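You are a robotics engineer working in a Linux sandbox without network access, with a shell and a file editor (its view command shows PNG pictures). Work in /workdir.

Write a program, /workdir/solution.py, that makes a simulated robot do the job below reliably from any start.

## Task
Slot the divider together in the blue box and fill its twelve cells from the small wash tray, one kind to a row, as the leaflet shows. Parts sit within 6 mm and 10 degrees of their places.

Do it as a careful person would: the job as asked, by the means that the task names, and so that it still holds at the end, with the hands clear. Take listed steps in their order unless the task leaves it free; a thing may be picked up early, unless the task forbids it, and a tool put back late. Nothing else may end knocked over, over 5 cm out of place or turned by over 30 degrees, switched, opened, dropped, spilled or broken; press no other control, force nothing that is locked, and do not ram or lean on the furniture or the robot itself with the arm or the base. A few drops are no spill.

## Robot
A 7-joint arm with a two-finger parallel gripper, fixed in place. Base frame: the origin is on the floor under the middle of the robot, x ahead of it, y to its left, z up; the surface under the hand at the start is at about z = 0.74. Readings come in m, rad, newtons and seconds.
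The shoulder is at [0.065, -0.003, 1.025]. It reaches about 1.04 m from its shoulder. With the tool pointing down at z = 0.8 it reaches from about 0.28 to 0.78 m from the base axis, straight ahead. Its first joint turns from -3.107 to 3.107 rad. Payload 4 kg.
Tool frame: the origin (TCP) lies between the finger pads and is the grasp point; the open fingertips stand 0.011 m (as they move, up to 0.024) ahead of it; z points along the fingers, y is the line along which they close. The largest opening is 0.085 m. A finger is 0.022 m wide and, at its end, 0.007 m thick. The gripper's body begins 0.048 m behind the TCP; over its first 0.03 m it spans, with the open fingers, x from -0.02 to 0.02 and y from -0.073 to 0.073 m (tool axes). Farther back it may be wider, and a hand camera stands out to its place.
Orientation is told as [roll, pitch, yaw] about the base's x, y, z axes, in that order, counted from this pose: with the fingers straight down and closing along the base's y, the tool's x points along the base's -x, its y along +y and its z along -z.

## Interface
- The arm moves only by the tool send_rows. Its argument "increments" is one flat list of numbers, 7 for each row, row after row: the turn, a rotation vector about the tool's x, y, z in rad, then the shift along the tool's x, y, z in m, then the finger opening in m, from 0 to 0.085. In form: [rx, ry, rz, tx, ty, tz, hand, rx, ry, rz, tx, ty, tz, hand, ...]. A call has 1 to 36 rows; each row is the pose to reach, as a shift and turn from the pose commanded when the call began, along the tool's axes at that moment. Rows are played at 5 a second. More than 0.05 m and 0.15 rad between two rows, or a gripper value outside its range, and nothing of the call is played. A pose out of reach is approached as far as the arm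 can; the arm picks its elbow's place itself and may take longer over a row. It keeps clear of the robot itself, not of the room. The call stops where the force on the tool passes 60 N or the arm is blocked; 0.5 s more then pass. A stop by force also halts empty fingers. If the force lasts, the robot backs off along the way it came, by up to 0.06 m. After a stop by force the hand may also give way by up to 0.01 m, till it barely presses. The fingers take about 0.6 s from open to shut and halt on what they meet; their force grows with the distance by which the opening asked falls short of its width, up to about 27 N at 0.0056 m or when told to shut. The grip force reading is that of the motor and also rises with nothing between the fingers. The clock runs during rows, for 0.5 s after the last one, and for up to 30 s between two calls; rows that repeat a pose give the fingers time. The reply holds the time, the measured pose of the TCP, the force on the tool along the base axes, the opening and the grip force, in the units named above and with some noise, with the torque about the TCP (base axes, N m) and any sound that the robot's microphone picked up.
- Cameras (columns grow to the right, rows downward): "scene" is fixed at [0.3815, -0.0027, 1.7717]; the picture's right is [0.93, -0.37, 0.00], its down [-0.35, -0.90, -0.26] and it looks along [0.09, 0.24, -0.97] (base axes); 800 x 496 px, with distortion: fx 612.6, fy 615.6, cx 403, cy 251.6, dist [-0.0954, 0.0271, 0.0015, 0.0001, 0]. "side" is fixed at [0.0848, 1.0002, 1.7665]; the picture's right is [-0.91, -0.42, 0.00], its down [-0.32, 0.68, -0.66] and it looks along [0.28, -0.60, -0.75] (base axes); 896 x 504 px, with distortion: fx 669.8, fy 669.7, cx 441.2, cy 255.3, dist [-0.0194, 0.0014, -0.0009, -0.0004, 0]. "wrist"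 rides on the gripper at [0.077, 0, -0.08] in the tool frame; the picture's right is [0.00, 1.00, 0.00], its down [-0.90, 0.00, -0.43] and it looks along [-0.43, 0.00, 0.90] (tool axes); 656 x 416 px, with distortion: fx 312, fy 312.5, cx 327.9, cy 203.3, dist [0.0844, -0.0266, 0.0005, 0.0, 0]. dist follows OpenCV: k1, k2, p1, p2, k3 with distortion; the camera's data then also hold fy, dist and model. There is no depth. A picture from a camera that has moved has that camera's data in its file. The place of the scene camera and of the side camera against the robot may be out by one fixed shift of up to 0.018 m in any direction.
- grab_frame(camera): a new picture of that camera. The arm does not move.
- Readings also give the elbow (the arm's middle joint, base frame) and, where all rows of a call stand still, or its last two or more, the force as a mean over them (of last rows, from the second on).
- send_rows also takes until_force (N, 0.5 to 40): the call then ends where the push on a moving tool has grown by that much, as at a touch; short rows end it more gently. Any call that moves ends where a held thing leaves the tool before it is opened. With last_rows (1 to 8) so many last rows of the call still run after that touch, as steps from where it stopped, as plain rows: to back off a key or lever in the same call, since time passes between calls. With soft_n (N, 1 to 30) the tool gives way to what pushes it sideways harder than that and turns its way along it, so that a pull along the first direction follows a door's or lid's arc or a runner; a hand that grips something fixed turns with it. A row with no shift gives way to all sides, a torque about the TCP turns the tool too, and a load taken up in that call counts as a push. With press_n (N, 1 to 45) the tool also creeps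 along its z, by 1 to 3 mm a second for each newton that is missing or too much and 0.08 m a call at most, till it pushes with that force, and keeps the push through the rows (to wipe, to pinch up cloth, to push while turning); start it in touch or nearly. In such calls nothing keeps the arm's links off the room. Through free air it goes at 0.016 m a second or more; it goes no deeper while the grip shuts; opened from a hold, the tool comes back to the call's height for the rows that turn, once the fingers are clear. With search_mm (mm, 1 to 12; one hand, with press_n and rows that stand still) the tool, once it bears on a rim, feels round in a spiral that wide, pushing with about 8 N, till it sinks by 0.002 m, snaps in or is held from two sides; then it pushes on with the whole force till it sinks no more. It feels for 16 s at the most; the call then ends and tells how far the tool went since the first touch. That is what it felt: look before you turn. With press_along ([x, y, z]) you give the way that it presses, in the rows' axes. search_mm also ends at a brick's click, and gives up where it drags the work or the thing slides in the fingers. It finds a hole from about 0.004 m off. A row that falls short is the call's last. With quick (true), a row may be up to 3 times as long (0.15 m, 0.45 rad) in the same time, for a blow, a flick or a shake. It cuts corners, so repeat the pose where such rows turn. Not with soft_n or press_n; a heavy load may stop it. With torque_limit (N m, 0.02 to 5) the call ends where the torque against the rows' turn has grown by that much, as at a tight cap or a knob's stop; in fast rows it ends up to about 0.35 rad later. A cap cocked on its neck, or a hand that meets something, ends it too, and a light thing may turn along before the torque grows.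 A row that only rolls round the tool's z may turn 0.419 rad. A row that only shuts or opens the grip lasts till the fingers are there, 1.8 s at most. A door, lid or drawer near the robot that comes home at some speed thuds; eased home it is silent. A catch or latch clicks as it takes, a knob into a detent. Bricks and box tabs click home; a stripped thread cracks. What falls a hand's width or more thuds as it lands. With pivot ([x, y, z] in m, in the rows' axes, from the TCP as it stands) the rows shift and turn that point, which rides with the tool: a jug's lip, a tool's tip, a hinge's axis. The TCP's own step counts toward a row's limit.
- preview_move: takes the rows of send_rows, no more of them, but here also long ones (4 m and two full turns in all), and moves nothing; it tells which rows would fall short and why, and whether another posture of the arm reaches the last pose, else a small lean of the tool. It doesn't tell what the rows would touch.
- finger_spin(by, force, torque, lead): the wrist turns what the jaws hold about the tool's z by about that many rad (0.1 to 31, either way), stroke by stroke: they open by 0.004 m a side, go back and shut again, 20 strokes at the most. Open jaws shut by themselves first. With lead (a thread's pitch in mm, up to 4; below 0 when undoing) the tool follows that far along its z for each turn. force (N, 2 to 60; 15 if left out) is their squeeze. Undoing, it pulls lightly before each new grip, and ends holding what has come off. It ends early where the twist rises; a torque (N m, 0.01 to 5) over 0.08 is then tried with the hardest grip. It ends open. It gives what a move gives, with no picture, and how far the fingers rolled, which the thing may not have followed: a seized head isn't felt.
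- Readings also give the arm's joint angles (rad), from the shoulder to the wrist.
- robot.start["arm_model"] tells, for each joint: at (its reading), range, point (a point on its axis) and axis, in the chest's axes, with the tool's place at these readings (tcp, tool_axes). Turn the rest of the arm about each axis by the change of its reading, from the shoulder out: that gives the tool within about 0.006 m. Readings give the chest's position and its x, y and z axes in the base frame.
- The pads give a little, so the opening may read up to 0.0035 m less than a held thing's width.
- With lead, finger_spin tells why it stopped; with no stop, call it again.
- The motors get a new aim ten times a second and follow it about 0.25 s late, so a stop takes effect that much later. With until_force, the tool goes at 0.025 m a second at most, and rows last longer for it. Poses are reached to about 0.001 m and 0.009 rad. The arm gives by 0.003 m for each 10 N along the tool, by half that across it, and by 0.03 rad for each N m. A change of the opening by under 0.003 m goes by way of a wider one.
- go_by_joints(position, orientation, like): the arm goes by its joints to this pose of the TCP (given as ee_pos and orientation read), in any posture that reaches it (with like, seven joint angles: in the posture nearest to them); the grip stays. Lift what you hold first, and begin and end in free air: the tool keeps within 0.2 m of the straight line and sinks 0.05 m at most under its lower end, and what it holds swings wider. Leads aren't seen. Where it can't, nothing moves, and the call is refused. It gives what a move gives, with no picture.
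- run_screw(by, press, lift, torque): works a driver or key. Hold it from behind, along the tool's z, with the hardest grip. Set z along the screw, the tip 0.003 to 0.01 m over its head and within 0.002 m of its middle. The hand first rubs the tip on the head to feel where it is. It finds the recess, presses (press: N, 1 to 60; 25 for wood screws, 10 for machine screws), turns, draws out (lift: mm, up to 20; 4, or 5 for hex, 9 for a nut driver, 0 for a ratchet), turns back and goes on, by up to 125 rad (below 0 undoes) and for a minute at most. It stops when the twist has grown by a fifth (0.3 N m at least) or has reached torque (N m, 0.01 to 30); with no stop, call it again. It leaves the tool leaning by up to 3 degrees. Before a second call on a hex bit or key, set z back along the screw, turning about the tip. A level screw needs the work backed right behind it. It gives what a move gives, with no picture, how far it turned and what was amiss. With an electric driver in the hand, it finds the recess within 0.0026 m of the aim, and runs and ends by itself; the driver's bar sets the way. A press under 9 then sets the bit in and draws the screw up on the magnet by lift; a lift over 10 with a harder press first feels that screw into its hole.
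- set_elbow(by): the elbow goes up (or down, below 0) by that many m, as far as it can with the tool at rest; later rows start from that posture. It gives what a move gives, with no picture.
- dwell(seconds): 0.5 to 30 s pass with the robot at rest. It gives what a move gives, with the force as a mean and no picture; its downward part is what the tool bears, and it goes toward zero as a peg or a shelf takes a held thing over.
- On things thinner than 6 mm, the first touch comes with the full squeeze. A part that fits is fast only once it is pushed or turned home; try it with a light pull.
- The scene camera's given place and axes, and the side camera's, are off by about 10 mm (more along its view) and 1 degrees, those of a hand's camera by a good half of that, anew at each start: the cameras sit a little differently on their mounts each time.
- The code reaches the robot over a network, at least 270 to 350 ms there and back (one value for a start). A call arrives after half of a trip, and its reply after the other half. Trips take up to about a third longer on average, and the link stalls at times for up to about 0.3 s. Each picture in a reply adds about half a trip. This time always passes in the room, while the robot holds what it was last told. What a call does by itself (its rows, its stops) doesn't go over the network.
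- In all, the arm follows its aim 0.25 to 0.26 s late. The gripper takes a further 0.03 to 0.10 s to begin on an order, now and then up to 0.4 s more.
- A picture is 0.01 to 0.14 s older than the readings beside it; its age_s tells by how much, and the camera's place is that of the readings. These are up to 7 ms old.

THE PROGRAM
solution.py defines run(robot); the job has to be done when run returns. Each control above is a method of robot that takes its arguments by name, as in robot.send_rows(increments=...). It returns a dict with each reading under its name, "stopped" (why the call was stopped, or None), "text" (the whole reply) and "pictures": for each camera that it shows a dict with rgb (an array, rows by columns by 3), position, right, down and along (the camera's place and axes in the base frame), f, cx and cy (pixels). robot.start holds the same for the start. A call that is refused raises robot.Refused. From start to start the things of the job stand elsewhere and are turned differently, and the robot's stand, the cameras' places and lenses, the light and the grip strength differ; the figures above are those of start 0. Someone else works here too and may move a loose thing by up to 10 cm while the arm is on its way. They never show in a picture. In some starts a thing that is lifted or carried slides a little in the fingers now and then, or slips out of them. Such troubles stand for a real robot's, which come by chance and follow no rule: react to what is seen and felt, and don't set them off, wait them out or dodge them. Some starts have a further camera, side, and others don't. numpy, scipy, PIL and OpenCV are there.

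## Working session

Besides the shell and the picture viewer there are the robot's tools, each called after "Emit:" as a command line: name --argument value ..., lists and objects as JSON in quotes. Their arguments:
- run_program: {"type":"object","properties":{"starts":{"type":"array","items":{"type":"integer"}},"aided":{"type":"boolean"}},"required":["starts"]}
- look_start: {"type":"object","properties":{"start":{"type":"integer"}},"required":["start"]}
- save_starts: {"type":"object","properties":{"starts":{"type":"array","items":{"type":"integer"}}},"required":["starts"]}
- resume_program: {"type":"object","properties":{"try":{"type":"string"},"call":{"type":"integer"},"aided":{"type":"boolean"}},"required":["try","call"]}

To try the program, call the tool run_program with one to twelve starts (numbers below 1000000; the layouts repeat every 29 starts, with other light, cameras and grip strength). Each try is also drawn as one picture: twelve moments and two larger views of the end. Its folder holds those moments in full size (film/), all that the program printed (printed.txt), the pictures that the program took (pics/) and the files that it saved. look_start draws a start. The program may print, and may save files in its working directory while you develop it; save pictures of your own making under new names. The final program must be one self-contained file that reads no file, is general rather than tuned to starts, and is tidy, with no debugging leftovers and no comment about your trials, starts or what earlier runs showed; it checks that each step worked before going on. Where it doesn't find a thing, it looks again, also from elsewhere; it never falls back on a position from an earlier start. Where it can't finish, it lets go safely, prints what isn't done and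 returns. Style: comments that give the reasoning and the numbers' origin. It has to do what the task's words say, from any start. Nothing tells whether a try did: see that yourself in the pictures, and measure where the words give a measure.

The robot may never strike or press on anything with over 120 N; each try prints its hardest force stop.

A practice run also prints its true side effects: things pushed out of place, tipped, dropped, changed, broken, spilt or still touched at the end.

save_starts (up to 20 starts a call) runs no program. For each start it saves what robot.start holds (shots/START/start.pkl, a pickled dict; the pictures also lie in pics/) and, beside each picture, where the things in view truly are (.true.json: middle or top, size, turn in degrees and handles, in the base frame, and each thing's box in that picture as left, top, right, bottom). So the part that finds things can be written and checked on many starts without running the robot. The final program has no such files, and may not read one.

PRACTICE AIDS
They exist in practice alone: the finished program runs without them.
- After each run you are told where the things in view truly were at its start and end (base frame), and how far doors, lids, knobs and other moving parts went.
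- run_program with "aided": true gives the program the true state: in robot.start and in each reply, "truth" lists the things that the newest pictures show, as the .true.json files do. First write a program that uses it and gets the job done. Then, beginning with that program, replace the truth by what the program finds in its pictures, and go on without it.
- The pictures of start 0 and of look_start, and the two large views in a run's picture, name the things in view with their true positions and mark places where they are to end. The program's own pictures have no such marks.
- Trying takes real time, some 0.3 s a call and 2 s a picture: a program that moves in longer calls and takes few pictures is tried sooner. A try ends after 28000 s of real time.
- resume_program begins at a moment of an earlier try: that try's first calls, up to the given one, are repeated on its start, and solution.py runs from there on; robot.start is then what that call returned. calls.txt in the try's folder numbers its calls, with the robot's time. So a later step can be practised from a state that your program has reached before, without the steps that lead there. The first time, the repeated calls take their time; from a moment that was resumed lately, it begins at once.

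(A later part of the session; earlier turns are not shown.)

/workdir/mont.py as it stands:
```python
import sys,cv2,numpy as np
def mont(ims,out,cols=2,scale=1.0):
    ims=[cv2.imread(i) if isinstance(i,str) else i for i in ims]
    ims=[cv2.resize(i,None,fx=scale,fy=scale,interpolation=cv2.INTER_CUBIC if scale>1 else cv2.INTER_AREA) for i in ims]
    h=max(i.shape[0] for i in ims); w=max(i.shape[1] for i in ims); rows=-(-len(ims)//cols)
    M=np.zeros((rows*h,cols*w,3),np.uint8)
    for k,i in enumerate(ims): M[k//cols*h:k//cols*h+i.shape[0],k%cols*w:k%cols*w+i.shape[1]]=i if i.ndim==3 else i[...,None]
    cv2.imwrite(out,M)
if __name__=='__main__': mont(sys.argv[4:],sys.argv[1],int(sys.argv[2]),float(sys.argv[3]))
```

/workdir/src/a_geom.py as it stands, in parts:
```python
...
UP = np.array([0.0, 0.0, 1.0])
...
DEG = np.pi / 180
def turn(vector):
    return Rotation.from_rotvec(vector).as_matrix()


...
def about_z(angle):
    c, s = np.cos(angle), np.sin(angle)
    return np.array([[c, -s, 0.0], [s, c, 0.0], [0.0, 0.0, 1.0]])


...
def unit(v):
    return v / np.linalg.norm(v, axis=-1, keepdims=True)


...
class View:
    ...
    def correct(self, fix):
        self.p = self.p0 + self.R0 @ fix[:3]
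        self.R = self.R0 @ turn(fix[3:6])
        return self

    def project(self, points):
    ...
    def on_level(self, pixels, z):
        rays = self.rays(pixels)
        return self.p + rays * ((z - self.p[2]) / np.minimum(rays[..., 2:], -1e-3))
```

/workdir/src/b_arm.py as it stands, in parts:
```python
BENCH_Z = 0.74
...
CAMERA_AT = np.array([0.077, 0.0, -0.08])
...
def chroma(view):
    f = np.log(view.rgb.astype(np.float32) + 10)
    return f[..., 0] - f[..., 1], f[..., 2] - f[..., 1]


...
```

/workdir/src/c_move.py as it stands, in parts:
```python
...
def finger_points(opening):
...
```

```bash
cd /workdir; ls runs; cat runs/*start8/printed.txt
```

```text
003_start0
004_start1
004_start25
004_start3
004_start8
first t 1.3 err [-0.11  1.82 -1.7 ] [-4.01 -2.99 -0.01] q [ 2.   -0.68  1.26  1.75  0.65  1.62  2.35] dq 5.47 None
joints t 11.1 err [ 0.36 -0.05 -0.37] [-2.82 -3.58 -4.46] q [ 1.36  0.3   0.03  1.56  0.29  0.91 -0.7 ] dq 0.03 None
survey t 12.6 err [ 0.36 -0.15  0.03] [-2.17 -2.94 -4.03] q [ 1.36  0.3   0.03  1.56  0.29  0.91 -0.7 ] dq 0.03 None
survey t 15.8 err [-0.06 -0.05  0.83] [ 0.79  1.49 -1.75] q [ 1.36  0.25  0.22  1.64  0.38  1.07 -1.23] dq 0.22 None
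survey t 20.7 err [ 0.59 -1.31 -0.37] [-1.07  3.73  1.28] q [ 0.34  0.38 -0.04  1.46 -0.42  1.14  1.25] dq 0.04 None
survey t 24.0 err [-0.2   0.21  0.43] [-3.1   3.15  3.69] q [ 0.32  0.14  0.13  1.77 -0.34  0.88  0.76] dq 0.13 None
survey t 26.6 err [-0.36 -1.22 -2.47] [-3.1   3.15  1.69] q [ 0.08  0.37  0.22  1.48 -0.49  1.06  1.09] dq 0.22 None
survey t 29.9 err [-1.32  1.95 -1.17] [-2.4   2.44  1.69] q [ 0.25  0.92  0.23  0.48 -0.44  1.39  0.63] dq 0.22 None
fit t 34.0 err [ 0.1  -1.09 -1.09] [ 0.06  2.   -5.26] q [ 0.2   1.04  0.21  0.82 -0.19  1.3   1.5 ] dq 0.21 None
fit t 37.8 err [-1.52 -0.55 -0.59] [ 1.47  1.35 -0.42] q [ 0.99  0.52  0.42  1.96 -0.32  0.73  0.37] dq 0.42 None
fit t 40.9 err [-1.75 -0.7  -1.59] [-2.81  2.26 -0.15] q [ 0.26  0.67  0.23  1.63 -0.18  0.87  1.52] dq 0.23 None
fit t 45.4 err [-0.13  0.    0.61] [-0.14 -2.64  3.29] q [ 0.46  1.09  0.53  0.86 -0.58  0.92  0.11] dq 0.59 None
fit t 49.9 err [-0.92  0.69 -1.69] [-2.99  0.29  0.69] q [ 0.55  0.53  0.22  1.91 -0.17  0.72  1.24] dq 0.22 None
none fit
fit t 53.2 err [-0.73  2.96 -1.59] [-0.68  0.73  2.61] q [ 1.03  0.93  0.43  1.1  -0.37  1.18  0.13] dq 0.43 None
fit t 57.1 err [ 1.58 -0.37 -0.38] [-1.62 -2.84  0.37] q [ 0.37  1.09  0.23  0.78 -0.37  1.02  1.03] dq 0.23 None
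fit t 60.4 err [0.97 0.31 0.01] [ 0.92 -1.77 -1.38] q [ 0.85  0.67  0.48  1.75 -0.41  0.82  0.3 ] dq 0.48 None
fit t 63.7 err [-1.65  0.45 -0.57] [ 1.16 -0.26 -3.96] q [ 0.15  0.76  0.23  1.44 -0.2   0.87  1.51] dq 0.23 None
box t 69.4 err [-0.07 -0.25 -0.27] [-0.41 -0.41  0.3 ] q [ 1.35  1.13  1.11  1.12 -0.53  1.24 -1.29] dq 1.11 None
box t 73.1 err [ 0.43 -0.08  0.29] [-0.01 -1.04 -4.09] q [ 1.02  0.85  0.78  1.11 -0.52  1.24 -0.35] dq 0.78 None
box t 76.6 err [-0.25  0.13  0.03] [-2.28 -0.25 -1.17] q [ 0.78  0.62  0.28  1.8  -0.69  0.38  0.79] dq 0.44 None
box t 80.3 err [-0.75  0.1  -0.68] [-0.94 -2.99 -1.89] q [ 0.78  0.86  0.31  1.02 -0.3   1.26  1.07] dq 0.31 None
box t 83.5 err [-0.43  0.14  0.41] [-3.58 -6.29 -0.4 ] q [ 0.6   0.93  0.1   1.02 -0.23  1.24  1.89] dq 0.1 None
hold t 85.2 err [-0.43  0.24  0.41] [-3.58 -6.29 -0.4 ] q [ 0.6   0.93  0.1   1.02 -0.23  1.24  1.89] dq 0.1 None
hold t 86.5 err [-0.43  0.24  0.41] [-3.58 -6.29 -0.4 ] q [ 0.6   0.93  0.1   1.02 -0.23  1.24  1.89] dq 0.1 None
hold t 87.7 err [-0.43  0.24  0.41] [-3.58 -6.29 -0.4 ] q [ 0.6   0.93  0.1   1.02 -0.23  1.24  1.89] dq 0.1 None
strip t 90.5 err [-2.28  1.17 -0.57] [-2.15  0.46  0.53] q [ 1.04  0.88  0.05  1.06 -0.21  1.19  1.54] dq 0.05 None
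strip t 92.6 err [-0.78 -0.13 -0.07] [-2.15  0.46  0.53] q [ 1.06  0.71  0.05  1.42 -0.22  1.01  1.57] dq 0.05 None
strip t 94.7 err [-0.08  0.57 -0.67] [-2.15  0.46  0.53] q [ 1.07  0.57  0.03  1.7  -0.22  0.86  1.57] dq 0.03 None
```

```bash
cd /workdir; cat > dev.py <<'E'
import glob,pickle,sys,time,json
from mont import mont
_src=''.join(open(f).read() for f in sorted(glob.glob('/workdir/src/[a-w]_*.py')))
open('/workdir/_all.py','w').write(_src)
exec(compile(_src,'/workdir/_all.py','exec'))
np.set_printoptions(precision=2,suppress=True,linewidth=200)
def load(d): return pickle.load(open(glob.glob(f'/workdir/runs/{d}/log.pkl')[0],'rb'))
def views(D,tag,fix=np.zeros(6)): return [View(list(r['pictures'].values())[0],fix) for r in D['log'] if r['tag'].startswith(tag)]
def canvas(v,s=1): return cv2.resize(v.rgb[...,::-1],None,fx=s,fy=s,interpolation=cv2.INTER_CUBIC)
def dots(im,px,s=1,c=(0,0,255),r=0):
    for x,y in (np.reshape(px,(-1,2))+.5)*s-.5: cv2.circle(im,(int(round(x)),int(round(y))),r,c,-1)
    return im
E
python3 - <<'E'
from dev import *
D=load('004_start3')
mont([canvas(v) for v in views(D,'survey')+views(D,'fit')[:3]+views(D,'finger')[:3]],'v/a.png',3,.95)
E
```

```text
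(no output)
```

View /workdir/v/a.png

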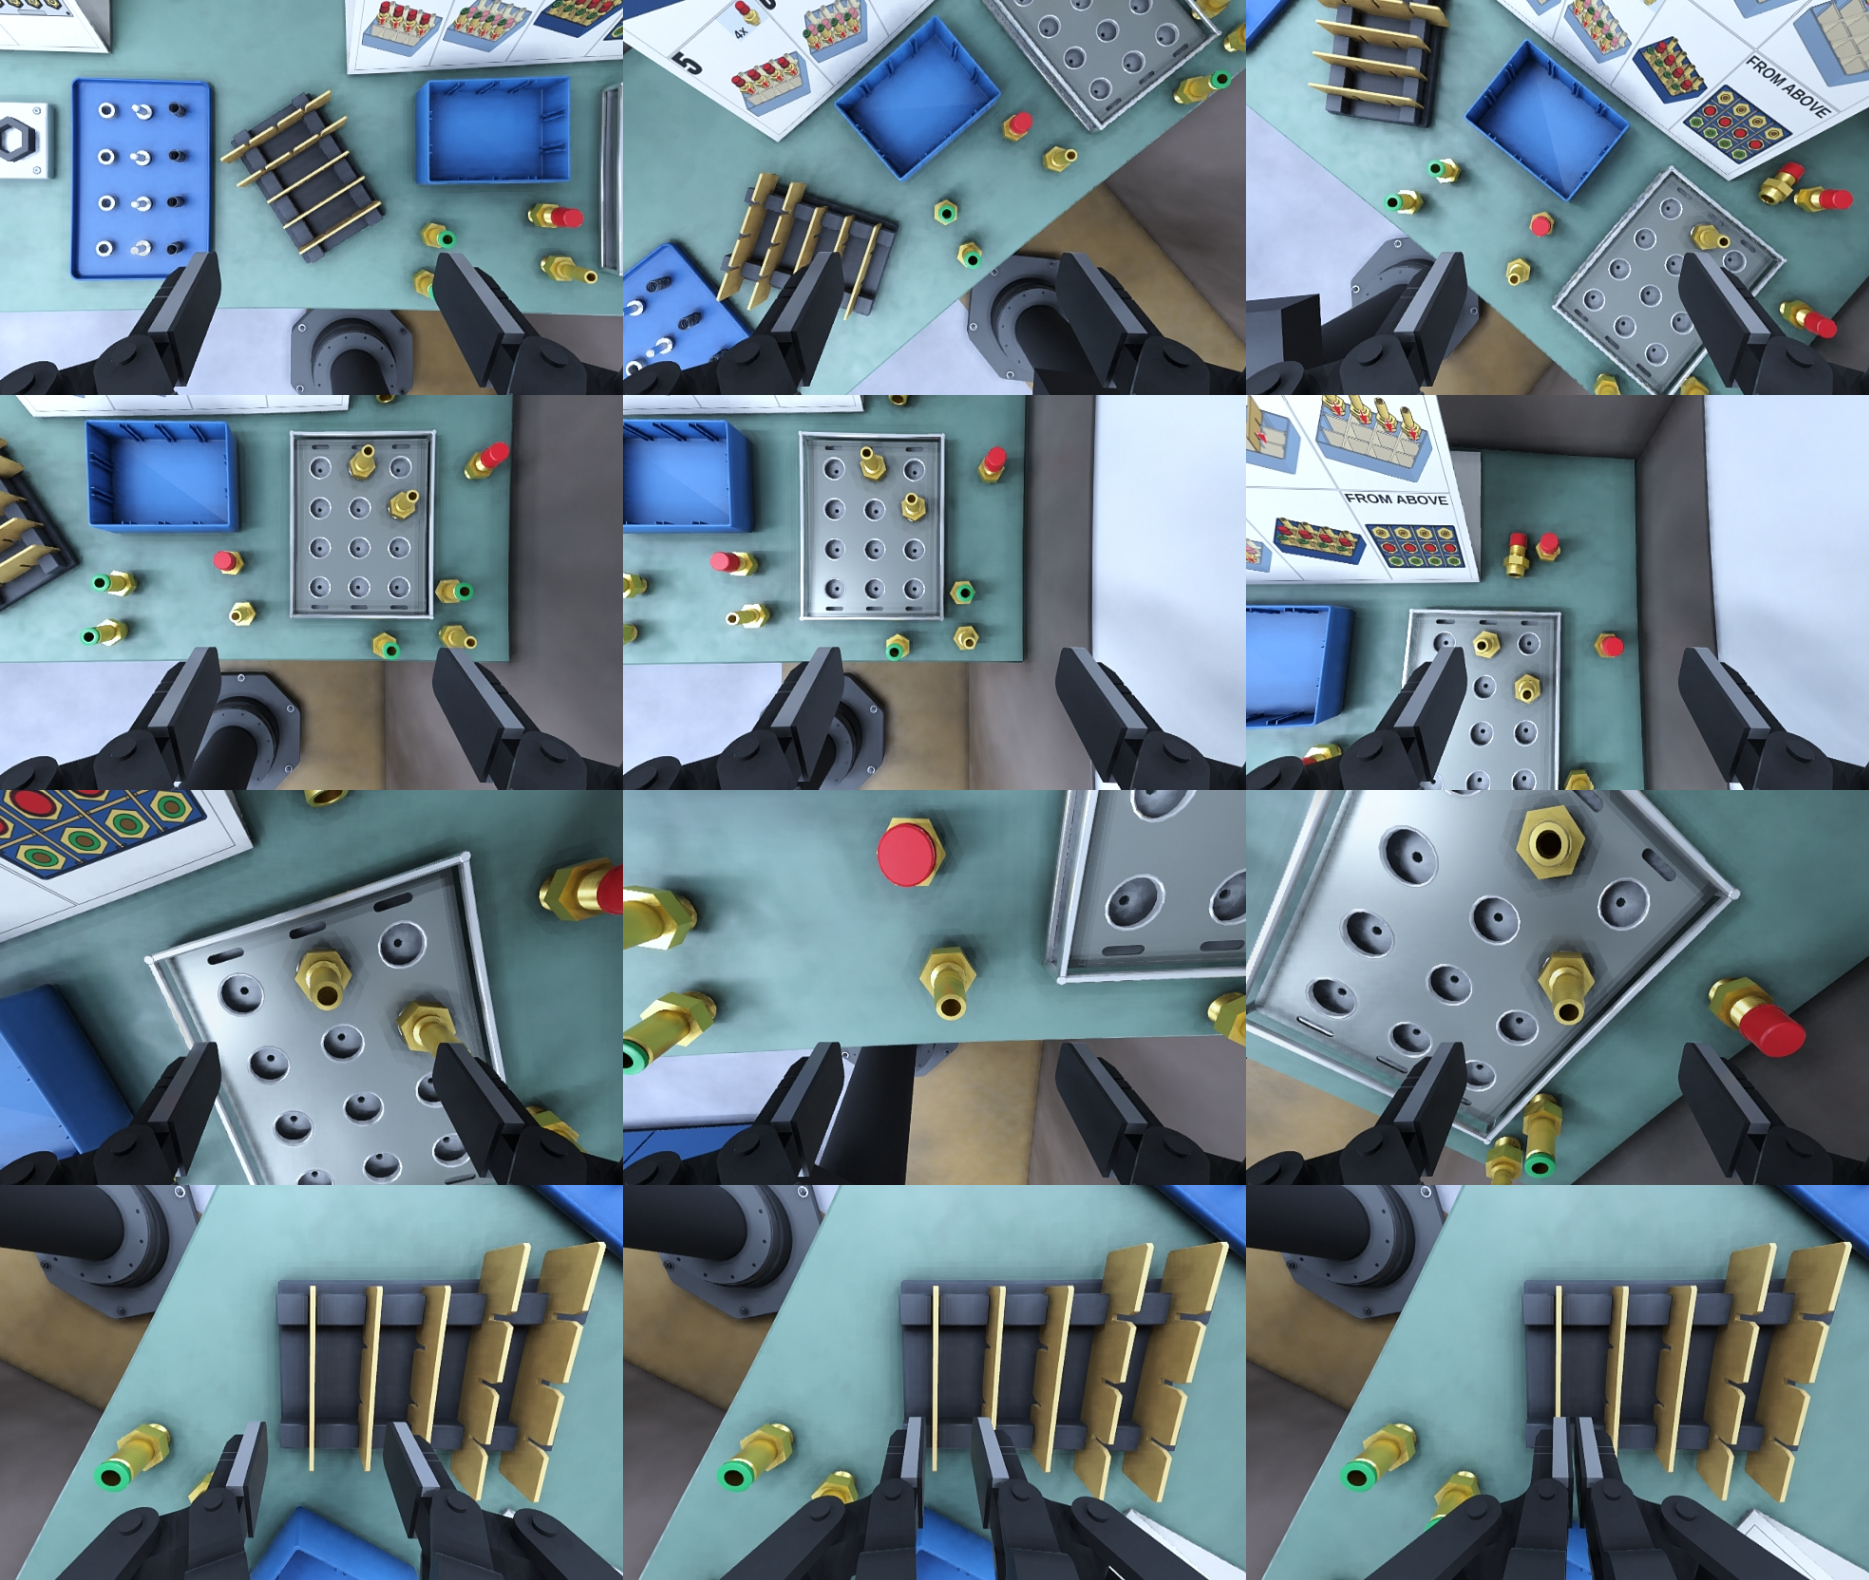

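```bash
cd /workdir; cat > src/d_edges.py <<'E'


BOX_HALF = np.array([0.0855, 0.0645])
BOX_HEIGHT = 0.046


def ramp(values, low, high):
    return np.clip((values - low) / (high - low), 0, 1)


def sample(image, pixels):
    flat = np.asarray(pixels, np.float32).reshape(len(pixels), -1, 2)
    values = cv2.remap(image, flat, None, cv2.INTER_LINEAR, borderMode=cv2.BORDER_CONSTANT)
    return values.reshape(np.shape(pixels)[:-1] + image.shape[2:])


def fill_hull(image, pixels, value):
    hull = cv2.convexHull(np.round(np.reshape(pixels, (-1, 2)) * 16).astype(np.int32))
    cv2.fillConvexPoly(image, hull, value, cv2.LINE_8, 4)


CAMERA_AXES = np.array([[0.0, -0.9028, -0.4301], [1.0, 0.0, 0.0], [0.0, -0.4301, 0.9028]])


def tool_of(view):
    R = view.R0 @ CAMERA_AXES.T
    return view.p0 - R @ CAMERA_AT, R


def mask_hand(view, opening, margin=3):
    p, R = tool_of(view)
    hand = np.zeros((view.height, view.width), np.uint8)
    for finger in view.project(finger_points(opening) @ R.T + p).reshape(2, 8, -1, 2):
        for k in range(finger.shape[1] - 1):
            fill_hull(hand, finger[:, k:k + 2], 1)
    view.clear = 1 - cv2.dilate(hand, np.ones((2 * margin + 1,) * 2)).astype(np.float32)


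def find_edges(view, inside, points, outward, reach, least=0.12):
    """inside: image that is high on the thing."""
    pixels = view.project(points[:, 0])
    tangent = unit(view.project(points[:, 1]) - pixels + 1e-9)
    normal = np.c_[tangent[:, 1], -tangent[:, 0]]
    normal *= np.sign(np.sum((view.project(points[:, 0] + 1e-3 * outward) - pixels) * normal, 1))[:, None]
    steps = np.arange(-reach - 3, reach + 3.1, 0.5)
    grid = pixels[:, None] + steps[:, None] * normal[:, None]
    profile = sample(inside, grid)
    fall = (profile[:, :-6] - profile[:, 6:])[:, 3:-3]
    best = fall.argmax(1)
    rows = np.arange(len(points))[:, None]
    window = best[:, None] + np.arange(2, 11)
    colour = sample(view.rgb.astype(np.float32), grid)[rows, window]
    contrast = colour[:, 0] - colour[:, -1]
    share = np.einsum("nkc,nc->nk", colour - colour[:, -1:], contrast) / (np.sum(contrast**2, 1)[:, None] + 1e-6)
    offset = steps[best + 6] + 0.5 * (np.clip(share, 0, 1).sum(1) - 4.5)
    found = (fall.max(1) > least) & (sample(view.clear, grid)[rows, window].min(1) > 0.99)
    return found, pixels + offset[:, None] * normal, normal


def box_outline(view, x):
    R = about_z(x[2])
    eye = (view.p - [x[0], x[1], BENCH_Z]) @ R
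    points, outward = [], []
    for axis, sign in itertools.product((0, 1), (-1, 1)):
        out, along = sign * np.eye(3)[axis], np.eye(3)[1 - axis]
        height = BOX_HEIGHT if eye @ out < BOX_HALF[axis] else 0.0
        for t in np.linspace(-1, 1, 30) * (BOX_HALF[1 - axis] - 0.007):
            point = out * BOX_HALF[axis] + along * t + height * UP
            points.append([point, point + 1e-3 * along])
            outward.append(out)
    return np.array(points), np.array(outward)


def on_bench(x, points):
    return points @ about_z(x[2]).T + [x[0], x[1], BENCH_Z]


def blueness(view):
    a, b = chroma(view)
    return np.clip(b, 0.0, 0.6) + np.clip(-a - 0.3, 0, 0.4) * (b > 0)


def spot_box(view):
    mask = cv2.morphologyEx((blueness(view) > 0.4).astype(np.uint8), cv2.MORPH_OPEN, np.ones((3, 3)))
    found = []
    for contour in cv2.findContours(mask, cv2.RETR_EXTERNAL, cv2.CHAIN_APPROX_NONE)[0]:
        if len(contour) > 100:
            flat = view.on_level(contour[:, 0], BENCH_Z + BOX_HEIGHT)[:, :2].astype(np.float32)
            centre, size, angle = cv2.minAreaRect(flat)
            misfit = np.abs(np.sort(size)[::-1] - 2 * BOX_HALF - 0.004).max()
            if misfit < 0.018 and cv2.contourArea(flat) > 0.85 * size[0] * size[1]:
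                found.append((misfit, [*centre, (angle + 90 * (size[0] < size[1])) * DEG]))
    return np.array(min(found)[1]) if found else None
E
cat > t5.py <<'E'
from dev import *
def calib(V,x,free=False):
    z=np.r_[x,np.zeros(6),0,0,0]
    for reach,fs in ((22,4),(10,1.5),(4,.5),(3,.25)):
        E=[]
        for v in V:
            v.correct(z[3:9]); mask_hand(v,.085,reach)
            pts,out=box_outline(v,z)
            ok,px,n=find_edges(v,blueness(v),on_bench(z,pts),out@about_z(z[2]).T,reach)
            if reach<10: ok&=pts[:,0,2]>0
            E.append((v,pts[ok,0],out[ok],px[ok],n[ok]))
        def res(z):
            return np.concatenate([np.sum((v.correct(z[3:9]).project(on_bench(z,p+o*[z[9],z[10],0]+[0,0,z[11]]))-px)*n,1) for v,p,o,px,n in E]+[z[9:]*(1 if free and reach<10 else 1e7)])
        r=least_squares(res,z,loss='soft_l1' if reach>5 else 'cauchy',f_scale=fs,x_scale=1e-3); z=r.x
    for v in V: v.correct(z[3:9])
    return z,np.median(abs(r.fun)),len(r.fun),[round(float(np.median(abs(np.sum((v.project(on_bench(z,p+o*[z[9],z[10],0]+[0,0,z[11]]))-px)*n,1)))),2) for v,p,o,px,n in E]
if __name__=='__main__':
  FIX={}
  for s in (3,8,25,1):
    D=load(f'004_start{s}'); V=views(D,'survey')[:4]+views(D,'box')
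    X=[spot_box(v) for v in V]; print(s,[None if x is None else (x[:2]*1e3).round() for x in X])
    if s==1: V=V[4:]
    x=[x for x in X if x is not None][-1]
    for free in (0,1):
        z,*e=calib(V,x,free); print('  ',z[:2]*1e3,round(z[2]/DEG,2),z[3:]*1e3,*e)
    FIX[s]=z
  pickle.dump(FIX,open('fix4.pkl','wb'))
E
python3 t5.py
```

```text
3 [array([533., 434.]), array([536., 426.]), array([544., 430.]), array([543., 422.]), array([535., 429.]), array([539., 427.]), array([543., 429.]), array([544., 433.]), array([543., 437.])]
   [539.9  432.84] 136.07 [-7.11  0.4  -5.94  3.65  6.44 -0.62 -0.   -0.   -0.  ] 0.28799176746381794 853 [0.39, 0.21, 0.29, 0.29, 0.27, 0.22, 0.29, 0.48, 0.18]
   [539.31 432.3 ] 136.1 [-6.77  0.56 -2.7   4.49  5.24 -0.97 -0.89  0.03 -1.08] 0.17389237489581041 857 [0.13, 0.22, 0.15, 0.1, 0.15, 0.2, 0.11, 0.69, 0.22]
8 [array([537., 388.]), array([551., 374.]), array([553., 374.]), array([556., 368.]), array([560., 372.]), array([561., 374.]), array([557., 376.]), array([554., 376.]), array([552., 374.])]
   [556.96 372.64] 135.87 [  3.1    2.1  -15.65  -3.82  -3.99  -8.6    0.    -0.    -0.  ] 0.3597189982136427 725 [0.18, 0.4, 0.27, 0.36, 0.3, 0.36, 0.56, 0.57, 0.16]
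   [557.14 372.58] 135.9 [  3.01   1.94 -12.99  -3.57  -3.25  -7.79  -0.54  -0.52  -1.31] 0.31757217886892686 729 [0.23, 0.25, 0.3, 0.45, 0.25, 0.31, 0.55, 0.31, 0.26]
25 [array([396., 431.]), array([404., 429.]), array([402., 426.]), array([403., 425.]), array([407., 430.]), array([405., 431.]), array([402., 430.]), array([400., 425.]), array([402., 423.])]
   [405.35 426.65] 139.26 [ 5.05 -1.03  1.09 -0.65 -2.96 -8.92 -0.   -0.   -0.  ] 0.35352521655105884 899 [0.4, 0.39, 0.35, 0.51, 0.21, 0.42, 0.36, 0.47, 0.25]
   [404.93 426.11] 139.29 [ 4.84 -0.99  2.99 -0.58 -2.34 -9.63 -0.77  0.17 -0.44] 0.23395468182798973 901 [0.14, 0.34, 0.27, 0.2, 0.28, 0.21, 0.22, 0.3, 0.21]
1 [array([448., 489.]), array([456., 480.]), array([455., 481.]), array([461., 475.]), array([392., 427.]), None, None, None, array([387., 430.])]
   [386.19 427.78] 44.9 [  1.11   2.41 -10.19  -1.77  -2.59  23.13   0.    -0.    -0.  ] 0.2059560184585282 387 [0.2, 0.13, 0.19, 0.38, 0.21]
   [393.84 430.06] 46.92 [ -0.58   3.53  13.69   6.82   7.08 -11.13  -7.46  -6.26  -3.48] 0.14969614086701064 358 [0.11, 0.18, 0.19, 0.17, 0.13]
```

```bash
cd /workdir; cat > ba1.py <<'E'
from dev import *
def ba(V):
    sift=cv2.SIFT_create(contrastThreshold=0.02,enable_precise_upscale=True); F=[]
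    for v in V:
        m=np.full((416,656),255,np.uint8); m[245:,:255]=0; m[245:,410:]=0
        F.append(sift.detectAndCompute(cv2.cvtColor(v.rgb,cv2.COLOR_RGB2GRAY),m))
    M=[];bf=cv2.BFMatcher()
    for i,j in itertools.combinations(range(len(V)),2):
        if np.linalg.norm(V[i].p-V[j].p)<.02: continue
        for a,b in bf.knnMatch(F[i][1],F[j][1],k=2):
            if a.distance<.6*b.distance and F[i][0][a.queryIdx].size<6: M.append([i,j,*F[i][0][a.queryIdx].pt,*F[j][0][a.trainIdx].pt])
    M=np.array(M); C=np.array([v.p0 for v in V]); R=np.array([v.R0 for v in V]); v=V[0]
    def res(x,intr):
        x=x*np.r_[np.ones(6),np.ones(6)*intr]; I,J=M[:,:2].astype(int).T
        Rc=R@turn(x[3:6]*1e-3); Cc=C+R@(x[:3]*1e-3)
        def ray(U,I):
            n=cv2.undistortPointsIter(((U-v.centre-x[8:10])/(v.focal+x[6:8]))[:,None],np.eye(3),v.dist+np.r_[x[10:12]*1e-3,0,0,0],None,None,(3,20,1e-9))[:,0]
            return np.einsum('nij,nj->ni',Rc[I],unit(np.c_[n,np.ones(len(n))]))
        a,b=ray(M[:,2:4],I),ray(M[:,4:],J); t=Cc[J]-Cc[I]
        return 312*np.sum(np.cross(a,b)*t,1)/np.sqrt(np.sum(np.cross(t,a)**2,1)+np.sum(np.cross(t,b)**2,1))
    M=M[abs(res(np.zeros(12),0))<15]; out=[]
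    for intr in (0,1):
        x=np.zeros(12)
        for fs in (3,1,.3,.15): x=least_squares(res,x,args=(intr,),loss='cauchy',f_scale=fs,diff_step=None).x
        print(len(M),x,np.median(abs(res(x,intr))).round(3)); out.append(x)
    return out
if __name__=='__main__':
    F={}
    for s in (3,8,25):
        D=load(f'004_start{s}'); F[s]=ba([v for t in ('survey','fit','box','strip') for v in views(D,t)])
    pickle.dump(F,open('ba4.pkl','wb'))
E
python3 ba1.py
```

```text
450 [-6.78  0.58 -4.    4.02  4.93 -1.76  0.    0.    0.    0.    0.    0.  ] 0.866
450 [-6.8   0.59 -3.57  4.79  3.61 -2.65  0.78  0.52 -0.75 -0.34 -7.19  3.45] 0.792
577 [  2.     1.69 -13.    -5.33   0.47 -11.38   0.     0.     0.     0.     0.     0.  ] 0.711
577 [  2.13   1.95 -14.94  -3.39   0.17 -11.08   0.73   0.59   0.14  -0.31   2.61   5.65] 0.702
556 [ 4.71 -0.48  3.31  0.73 -1.87 -9.02  0.    0.    0.    0.    0.    0.  ] 0.479
556 [  4.45  -0.7    2.89   3.32  -1.23 -10.04  -0.87  -0.19  -0.22  -1.07   4.     2.24] 0.495
```

```bash
cd /workdir; cat > t6.py <<'E'
from t5 import *
for s in (25,3):
    D=load(f'004_start{s}'); V=views(D,'survey')[:4]+views(D,'box')
    z,*e=calib(V,spot_box(V[-1]),1)
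    for v in V:
        pts,out=box_outline(v,z); mask_hand(v,.085)
        ok,px,n=find_edges(v,blueness(v),on_bench(z,pts),out@about_z(z[2]).T,4)
        loc=np.array([(v.on_level(q,BENCH_Z+p[2])-[*z[:2],BENCH_Z])@about_z(z[2]) for q,p in zip(px,pts[:,0])])
        d=np.where(ok,np.sum(loc*out,1),np.nan).reshape(4,30)*1e3
        print(((v.p-[*z[:2],BENCH_Z])@about_z(z[2])*1e3).round(),' '.join('%s%.1f/%.1f'%('T' if pts[30*k,0,2] else 'b',np.nanmedian(d[k,:12]),np.nanmedian(d[k,18:])) for k in range(4)))
ims=[]
for v,h in ((V[6],.046),(V[8],.046)):
    u,w=np.meshgrid(np.arange(-.095,.095,.0002),np.arange(.075,-.075,-.0002))
    im=cv2.remap(v.rgb[...,::-1],v.project(on_bench(z,np.stack([u,w,u*0+h],-1))).astype(np.float32),None,cv2.INTER_CUBIC)
    for k in range(-9,10): im[:12,475+50*k]=255
    for k in range(-7,8): im[375+50*k,:12]=255
    ims.append(im)
mont(ims,'v/a.png',2)
E
python3 t6.py 2>/dev/null
```

```text
[242.  43. 418.] T84.2/84.4 b84.6/84.6 T64.4/64.7 T63.1/65.2
[ 73.  90. 419.] T84.3/84.4 T83.7/83.6 T64.8/64.8 b63.9/63.8
[-58.  44. 418.] T84.7/85.0 T84.6/84.5 T64.6/61.2 T61.3/61.1
[-174.  139.  418.] b80.7/80.4 T84.5/84.3 T61.5/60.6 b63.2/63.1
[  1.   5. 221.] T84.5/84.5 T85.4/84.7 T64.4/64.4 T64.7/64.7
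[-60. -46. 279.] T84.9/84.8 T84.4/84.3 T64.6/64.5 T62.4/62.3
[ -3.   1. 220.] T84.4/84.4 T85.1/84.9 T64.5/64.6 T64.5/62.3
[ 55. -71. 243.] T84.3/84.2 T84.6/84.7 b63.4/63.8 T62.7/62.4
[ 55.  -9. 201.] T84.5/84.5 T86.5/84.5 T64.5/64.4 T64.4/64.3
[234.  76. 423.] T83.7/83.0 b84.7/84.7 T63.9/64.2 b60.0/64.1
[ 64. 105. 423.] T84.2/84.2 T83.7/83.4 T64.1/63.9 b63.2/63.3
[-68.  66. 423.] T84.4/84.8 T84.2/84.1 T64.3/63.8 b60.7/60.7
[-186.  145.  422.] b81.4/81.9 T83.9/83.9 T63.5/61.7 b62.6/62.3
[ -0.  -7. 226.] T84.1/84.1 T84.4/84.0 T64.1/64.1 T64.2/62.1
[-50. -58. 285.] T84.3/84.3 T84.1/84.1 T64.6/61.4 T62.0/62.0
[  8.  -1. 227.] T84.0/84.1 T84.3/84.1 T64.1/64.3 T64.2/62.0
[ 68. -61. 248.] T83.8/83.7 T86.1/86.1 T64.5/64.6 T62.1/61.9
[ 58.   6. 208.] T83.9/83.8 T85.9/84.0 T64.0/64.0 T64.1/64.1
```

View /workdir/v/a.png

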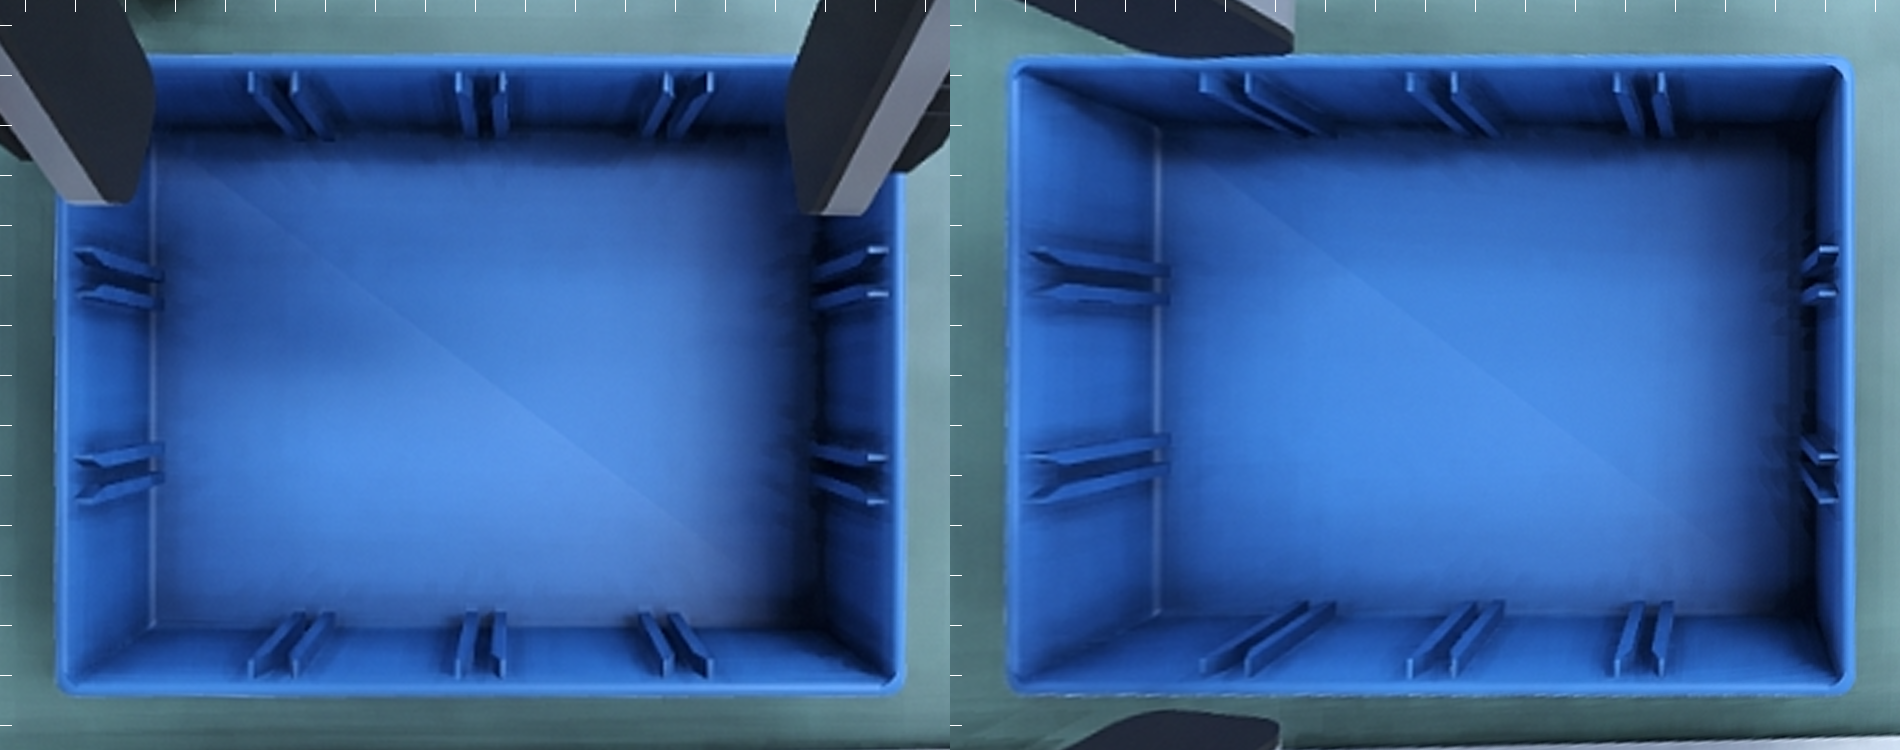

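```bash
cd /workdir; cat > t7.py <<'E'
from t5 import *
D=load(f'004_start3'); V=views(D,'survey')[:4]+views(D,'box')
z,*e=calib(V,spot_box(V[-1]),1)
v=V[6]; pts,out=box_outline(v,z); mask_hand(v,.085)
ok,px,n=find_edges(v,blueness(v),on_bench(z,pts),out@about_z(z[2]).T,4)
for k in (15,45,75,96,112):
    g=px[k]+np.arange(-5,6)[:,None]*n[k]
    print(k,ok[k],px[k],n[k]); print(sample(v.rgb.astype(np.float32),g).T.round().astype(int)); print(sample(blueness(v),g))
E
python3 t7.py 2>/dev/null
```

```text
15 True [488.29 208.12] [ 1.   -0.02]
[[ 56  73  81  67  66  69  41  51  53  52  53]
 [119 135 142 127 116 108  70  76  77  77  78]
 [204 219 225 206 186 156  94  88  87  86  87]]
[0.88 0.71 0.65 0.73 0.66 0.45 0.42 0.18 0.13 0.14 0.13]
45 True [192.56 211.98] [-1.    0.01]
[[ 31  33  33  34  45  66  94 113 118 121 122]
 [ 68  71  72  77  95 123 154 171 169 164 160]
 [140 144 147 155 175 204 232 239 218 194 176]]
[0.93 0.93 0.95 0.98 0.92 0.75 0.55 0.4  0.28 0.16 0.09]
75 True [334.17  94.74] [-0.01 -1.  ]
[[ 54  66  73  70  67  69  68  68  71  69  70]
 [114 128 136 130 120 113 104 101 102 100 101]
 [199 213 220 210 189 161 130 114 111 109 110]]
[0.89 0.78 0.72 0.72 0.65 0.47 0.28 0.16 0.1  0.11 0.1 ]
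96 True [422.94 318.8 ] [-0.  1.]
[[ 38  53  64  72  82  82  77  82  83  82  84]
 [ 83 106 123 131 137 127 115 119 119 118 120]
 [157 185 204 210 202 169 136 128 125 124 126]]
[0.94 0.84 0.77 0.7  0.53 0.36 0.21 0.1  0.08 0.08 0.06]
112 True [270.51 316.51] [0.03 1.  ]
[[  9  17  27  33  44  64  86 101 104 102 104]
 [ 32  45  62  75  94 122 147 161 160 150 143]
 [ 79 101 127 149 174 204 229 239 225 194 168]]
[1.   0.99 0.96 0.97 0.92 0.76 0.61 0.51 0.42 0.29 0.16]
```

```bash
cd /workdir; python3 - <<'E'
import re
s=open('src/d_edges.py').read()
a=s.index('    steps = np.arange(-reach - 3'); b=s.index('def box_outline')
s=s[:a]+'''    steps = np.arange(-reach - 3, reach + 3.1, 0.5)
    grid = pixels[:, None] + steps[:, None] * normal[:, None]
    fall = -2 * ndimage.gaussian_filter1d(sample(inside, grid), 2.0, axis=1, order=1, mode="nearest")
    clear = ndimage.minimum_filter1d(sample(view.clear, grid), 9, axis=1) > 0.99
    rows, best = np.arange(len(points)), fall[:, 6:-6].argmax(1) + 6
    before, peak, after = (fall[rows, best + k] for k in (-1, 0, 1))
    offset = steps[best] + 0.25 * (after - before) / np.maximum(2 * peak - before - after, 1e-6)
    found = (peak > least) & (peak >= np.maximum(before, after)) & clear[rows, best] & clear[:, len(steps) // 2]
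    return found, pixels + offset[:, None] * normal, normal


'''+s[b:]
s=s.replace('least=0.12','least=4.0')
s+='''

def tint(view, weights):
    return view.rgb.astype(np.float32) @ np.array(weights, np.float32)


BLUE, YELLOW = (-0.5, -0.5, 1.0), (0.8, 0.2, -1.0)
'''
open('src/d_edges.py','w').write(s)
E
sed -i 's/find_edges(v,blueness(v)/find_edges(v,tint(v,BLUE)/; s/mask_hand(v,.085,reach)/mask_hand(v,.085,max(3,reach\/\/2))/' t5.py t6.py; python3 t5.py | grep -v array; python3 t6.py 2>/dev/null
```

```text
   [538.57 432.97] 136.11 [-6.81  0.45 -3.82  3.67  5.4  -1.25  0.   -0.   -0.  ] 0.11728449134293661 856 [0.13, 0.14, 0.09, 0.09, 0.11, 0.1, 0.08, 0.2, 0.12]
   [538.59 432.97] 136.1 [-6.88  0.35 -4.03  3.39  5.69 -1.19  0.19  0.13 -0.19] 0.11001702832203519 854 [0.24, 0.14, 0.12, 0.07, 0.12, 0.08, 0.06, 0.16, 0.1]
   [555.5  372.72] 135.97 [  2.48   1.71 -13.41  -5.39  -1.12  -9.8    0.    -0.    -0.  ] 0.13771199237584525 729 [0.05, 0.12, 0.22, 0.1, 0.09, 0.2, 0.19, 0.17, 0.12]
   [555.54 372.72] 135.99 [  2.45   1.51 -14.29  -6.03  -0.89 -10.05   0.49   0.36  -0.23] 0.1159755332634721 727 [0.06, 0.14, 0.06, 0.1, 0.11, 0.11, 0.13, 0.28, 0.14]
   [404.03 426.77] 139.23 [ 4.8  -0.7   3.01  0.48 -2.07 -8.78  0.    0.    0.  ] 0.15681355968422733 900 [0.1, 0.23, 0.33, 0.08, 0.08, 0.12, 0.12, 0.18, 0.29]
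   [404.02 426.81] 139.27 [ 4.65 -0.77  1.08  0.02 -1.31 -9.37  0.7   0.5   0.48] 0.1142495363594868 900 [0.32, 0.08, 0.11, 0.1, 0.1, 0.15, 0.09, 0.12, 0.14]
   [387.04 426.27] 46.66 [-0.17  2.24 -7.23 -2.28  4.36 -6.59 -0.    0.   -0.  ] 0.11106699587180749 383 [0.13, 0.12, 0.11, 0.11, 0.1]
   [386.19 426.46] 46.17 [-0.07  2.19 -8.2  -2.19  3.58  1.97  0.65  0.48 -0.54] 0.08730230587390905 353 [0.11, 0.08, 0.07, 0.09, 0.08]
[241.  44. 420.] T87.5/87.6 b82.4/82.4 T65.0/65.1 T65.3/65.4
[ 72.  90. 421.] T86.3/86.4 T86.3/86.2 T65.4/65.3 b63.7/63.8
[-59.  44. 420.] T85.9/86.1 T86.6/86.6 T65.3/65.2 T65.1/65.1
[-175.  139.  419.] b83.0/81.5 T86.6/86.6 T65.1/64.9 b62.8/62.7
[  0.   5. 223.] T86.5/86.5 T86.5/86.5 T65.1/65.2 T65.3/65.3
[-61. -47. 281.] T86.3/86.4 T86.1/86.2 T64.9/64.9 T65.2/65.3
[ -3.   1. 222.] T86.3/86.4 T86.4/86.5 T65.2/65.2 T65.1/65.1
[ 55. -71. 245.] T86.3/86.3 T86.3/86.3 b64.1/64.3 T65.3/65.1
[ 54.  -9. 203.] T86.8/86.8 T86.3/86.2 T65.2/65.1 T65.2/65.1
[233.  76. 425.] T85.9/86.1 b83.2/82.9 T64.4/64.5 b64.6/64.4
[ 63. 105. 425.] T85.5/85.6 T86.0/85.9 T64.4/64.4 b63.3/63.4
[-69.  66. 425.] T85.5/85.6 T85.9/85.8 T64.7/64.6 b64.8/64.9
[-186.  145.  424.] b82.8/83.4 T85.5/85.7 T64.5/64.6 b62.3/62.3
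[ -1.  -7. 227.] T85.6/85.7 T85.5/85.6 T64.4/64.6 T64.5/64.7
[-51. -59. 287.] T85.6/85.6 T85.6/85.8 T64.6/64.7 T64.6/64.7
[  7.  -1. 228.] T85.6/85.6 T85.6/85.7 T64.6/64.6 T64.6/64.6
[ 67. -61. 249.] T85.4/85.4 T85.7/85.7 T64.8/64.7 T64.4/64.3
[ 57.   6. 209.] T85.6/85.6 T85.6/85.6 T64.5/64.5 T64.5/64.5
```

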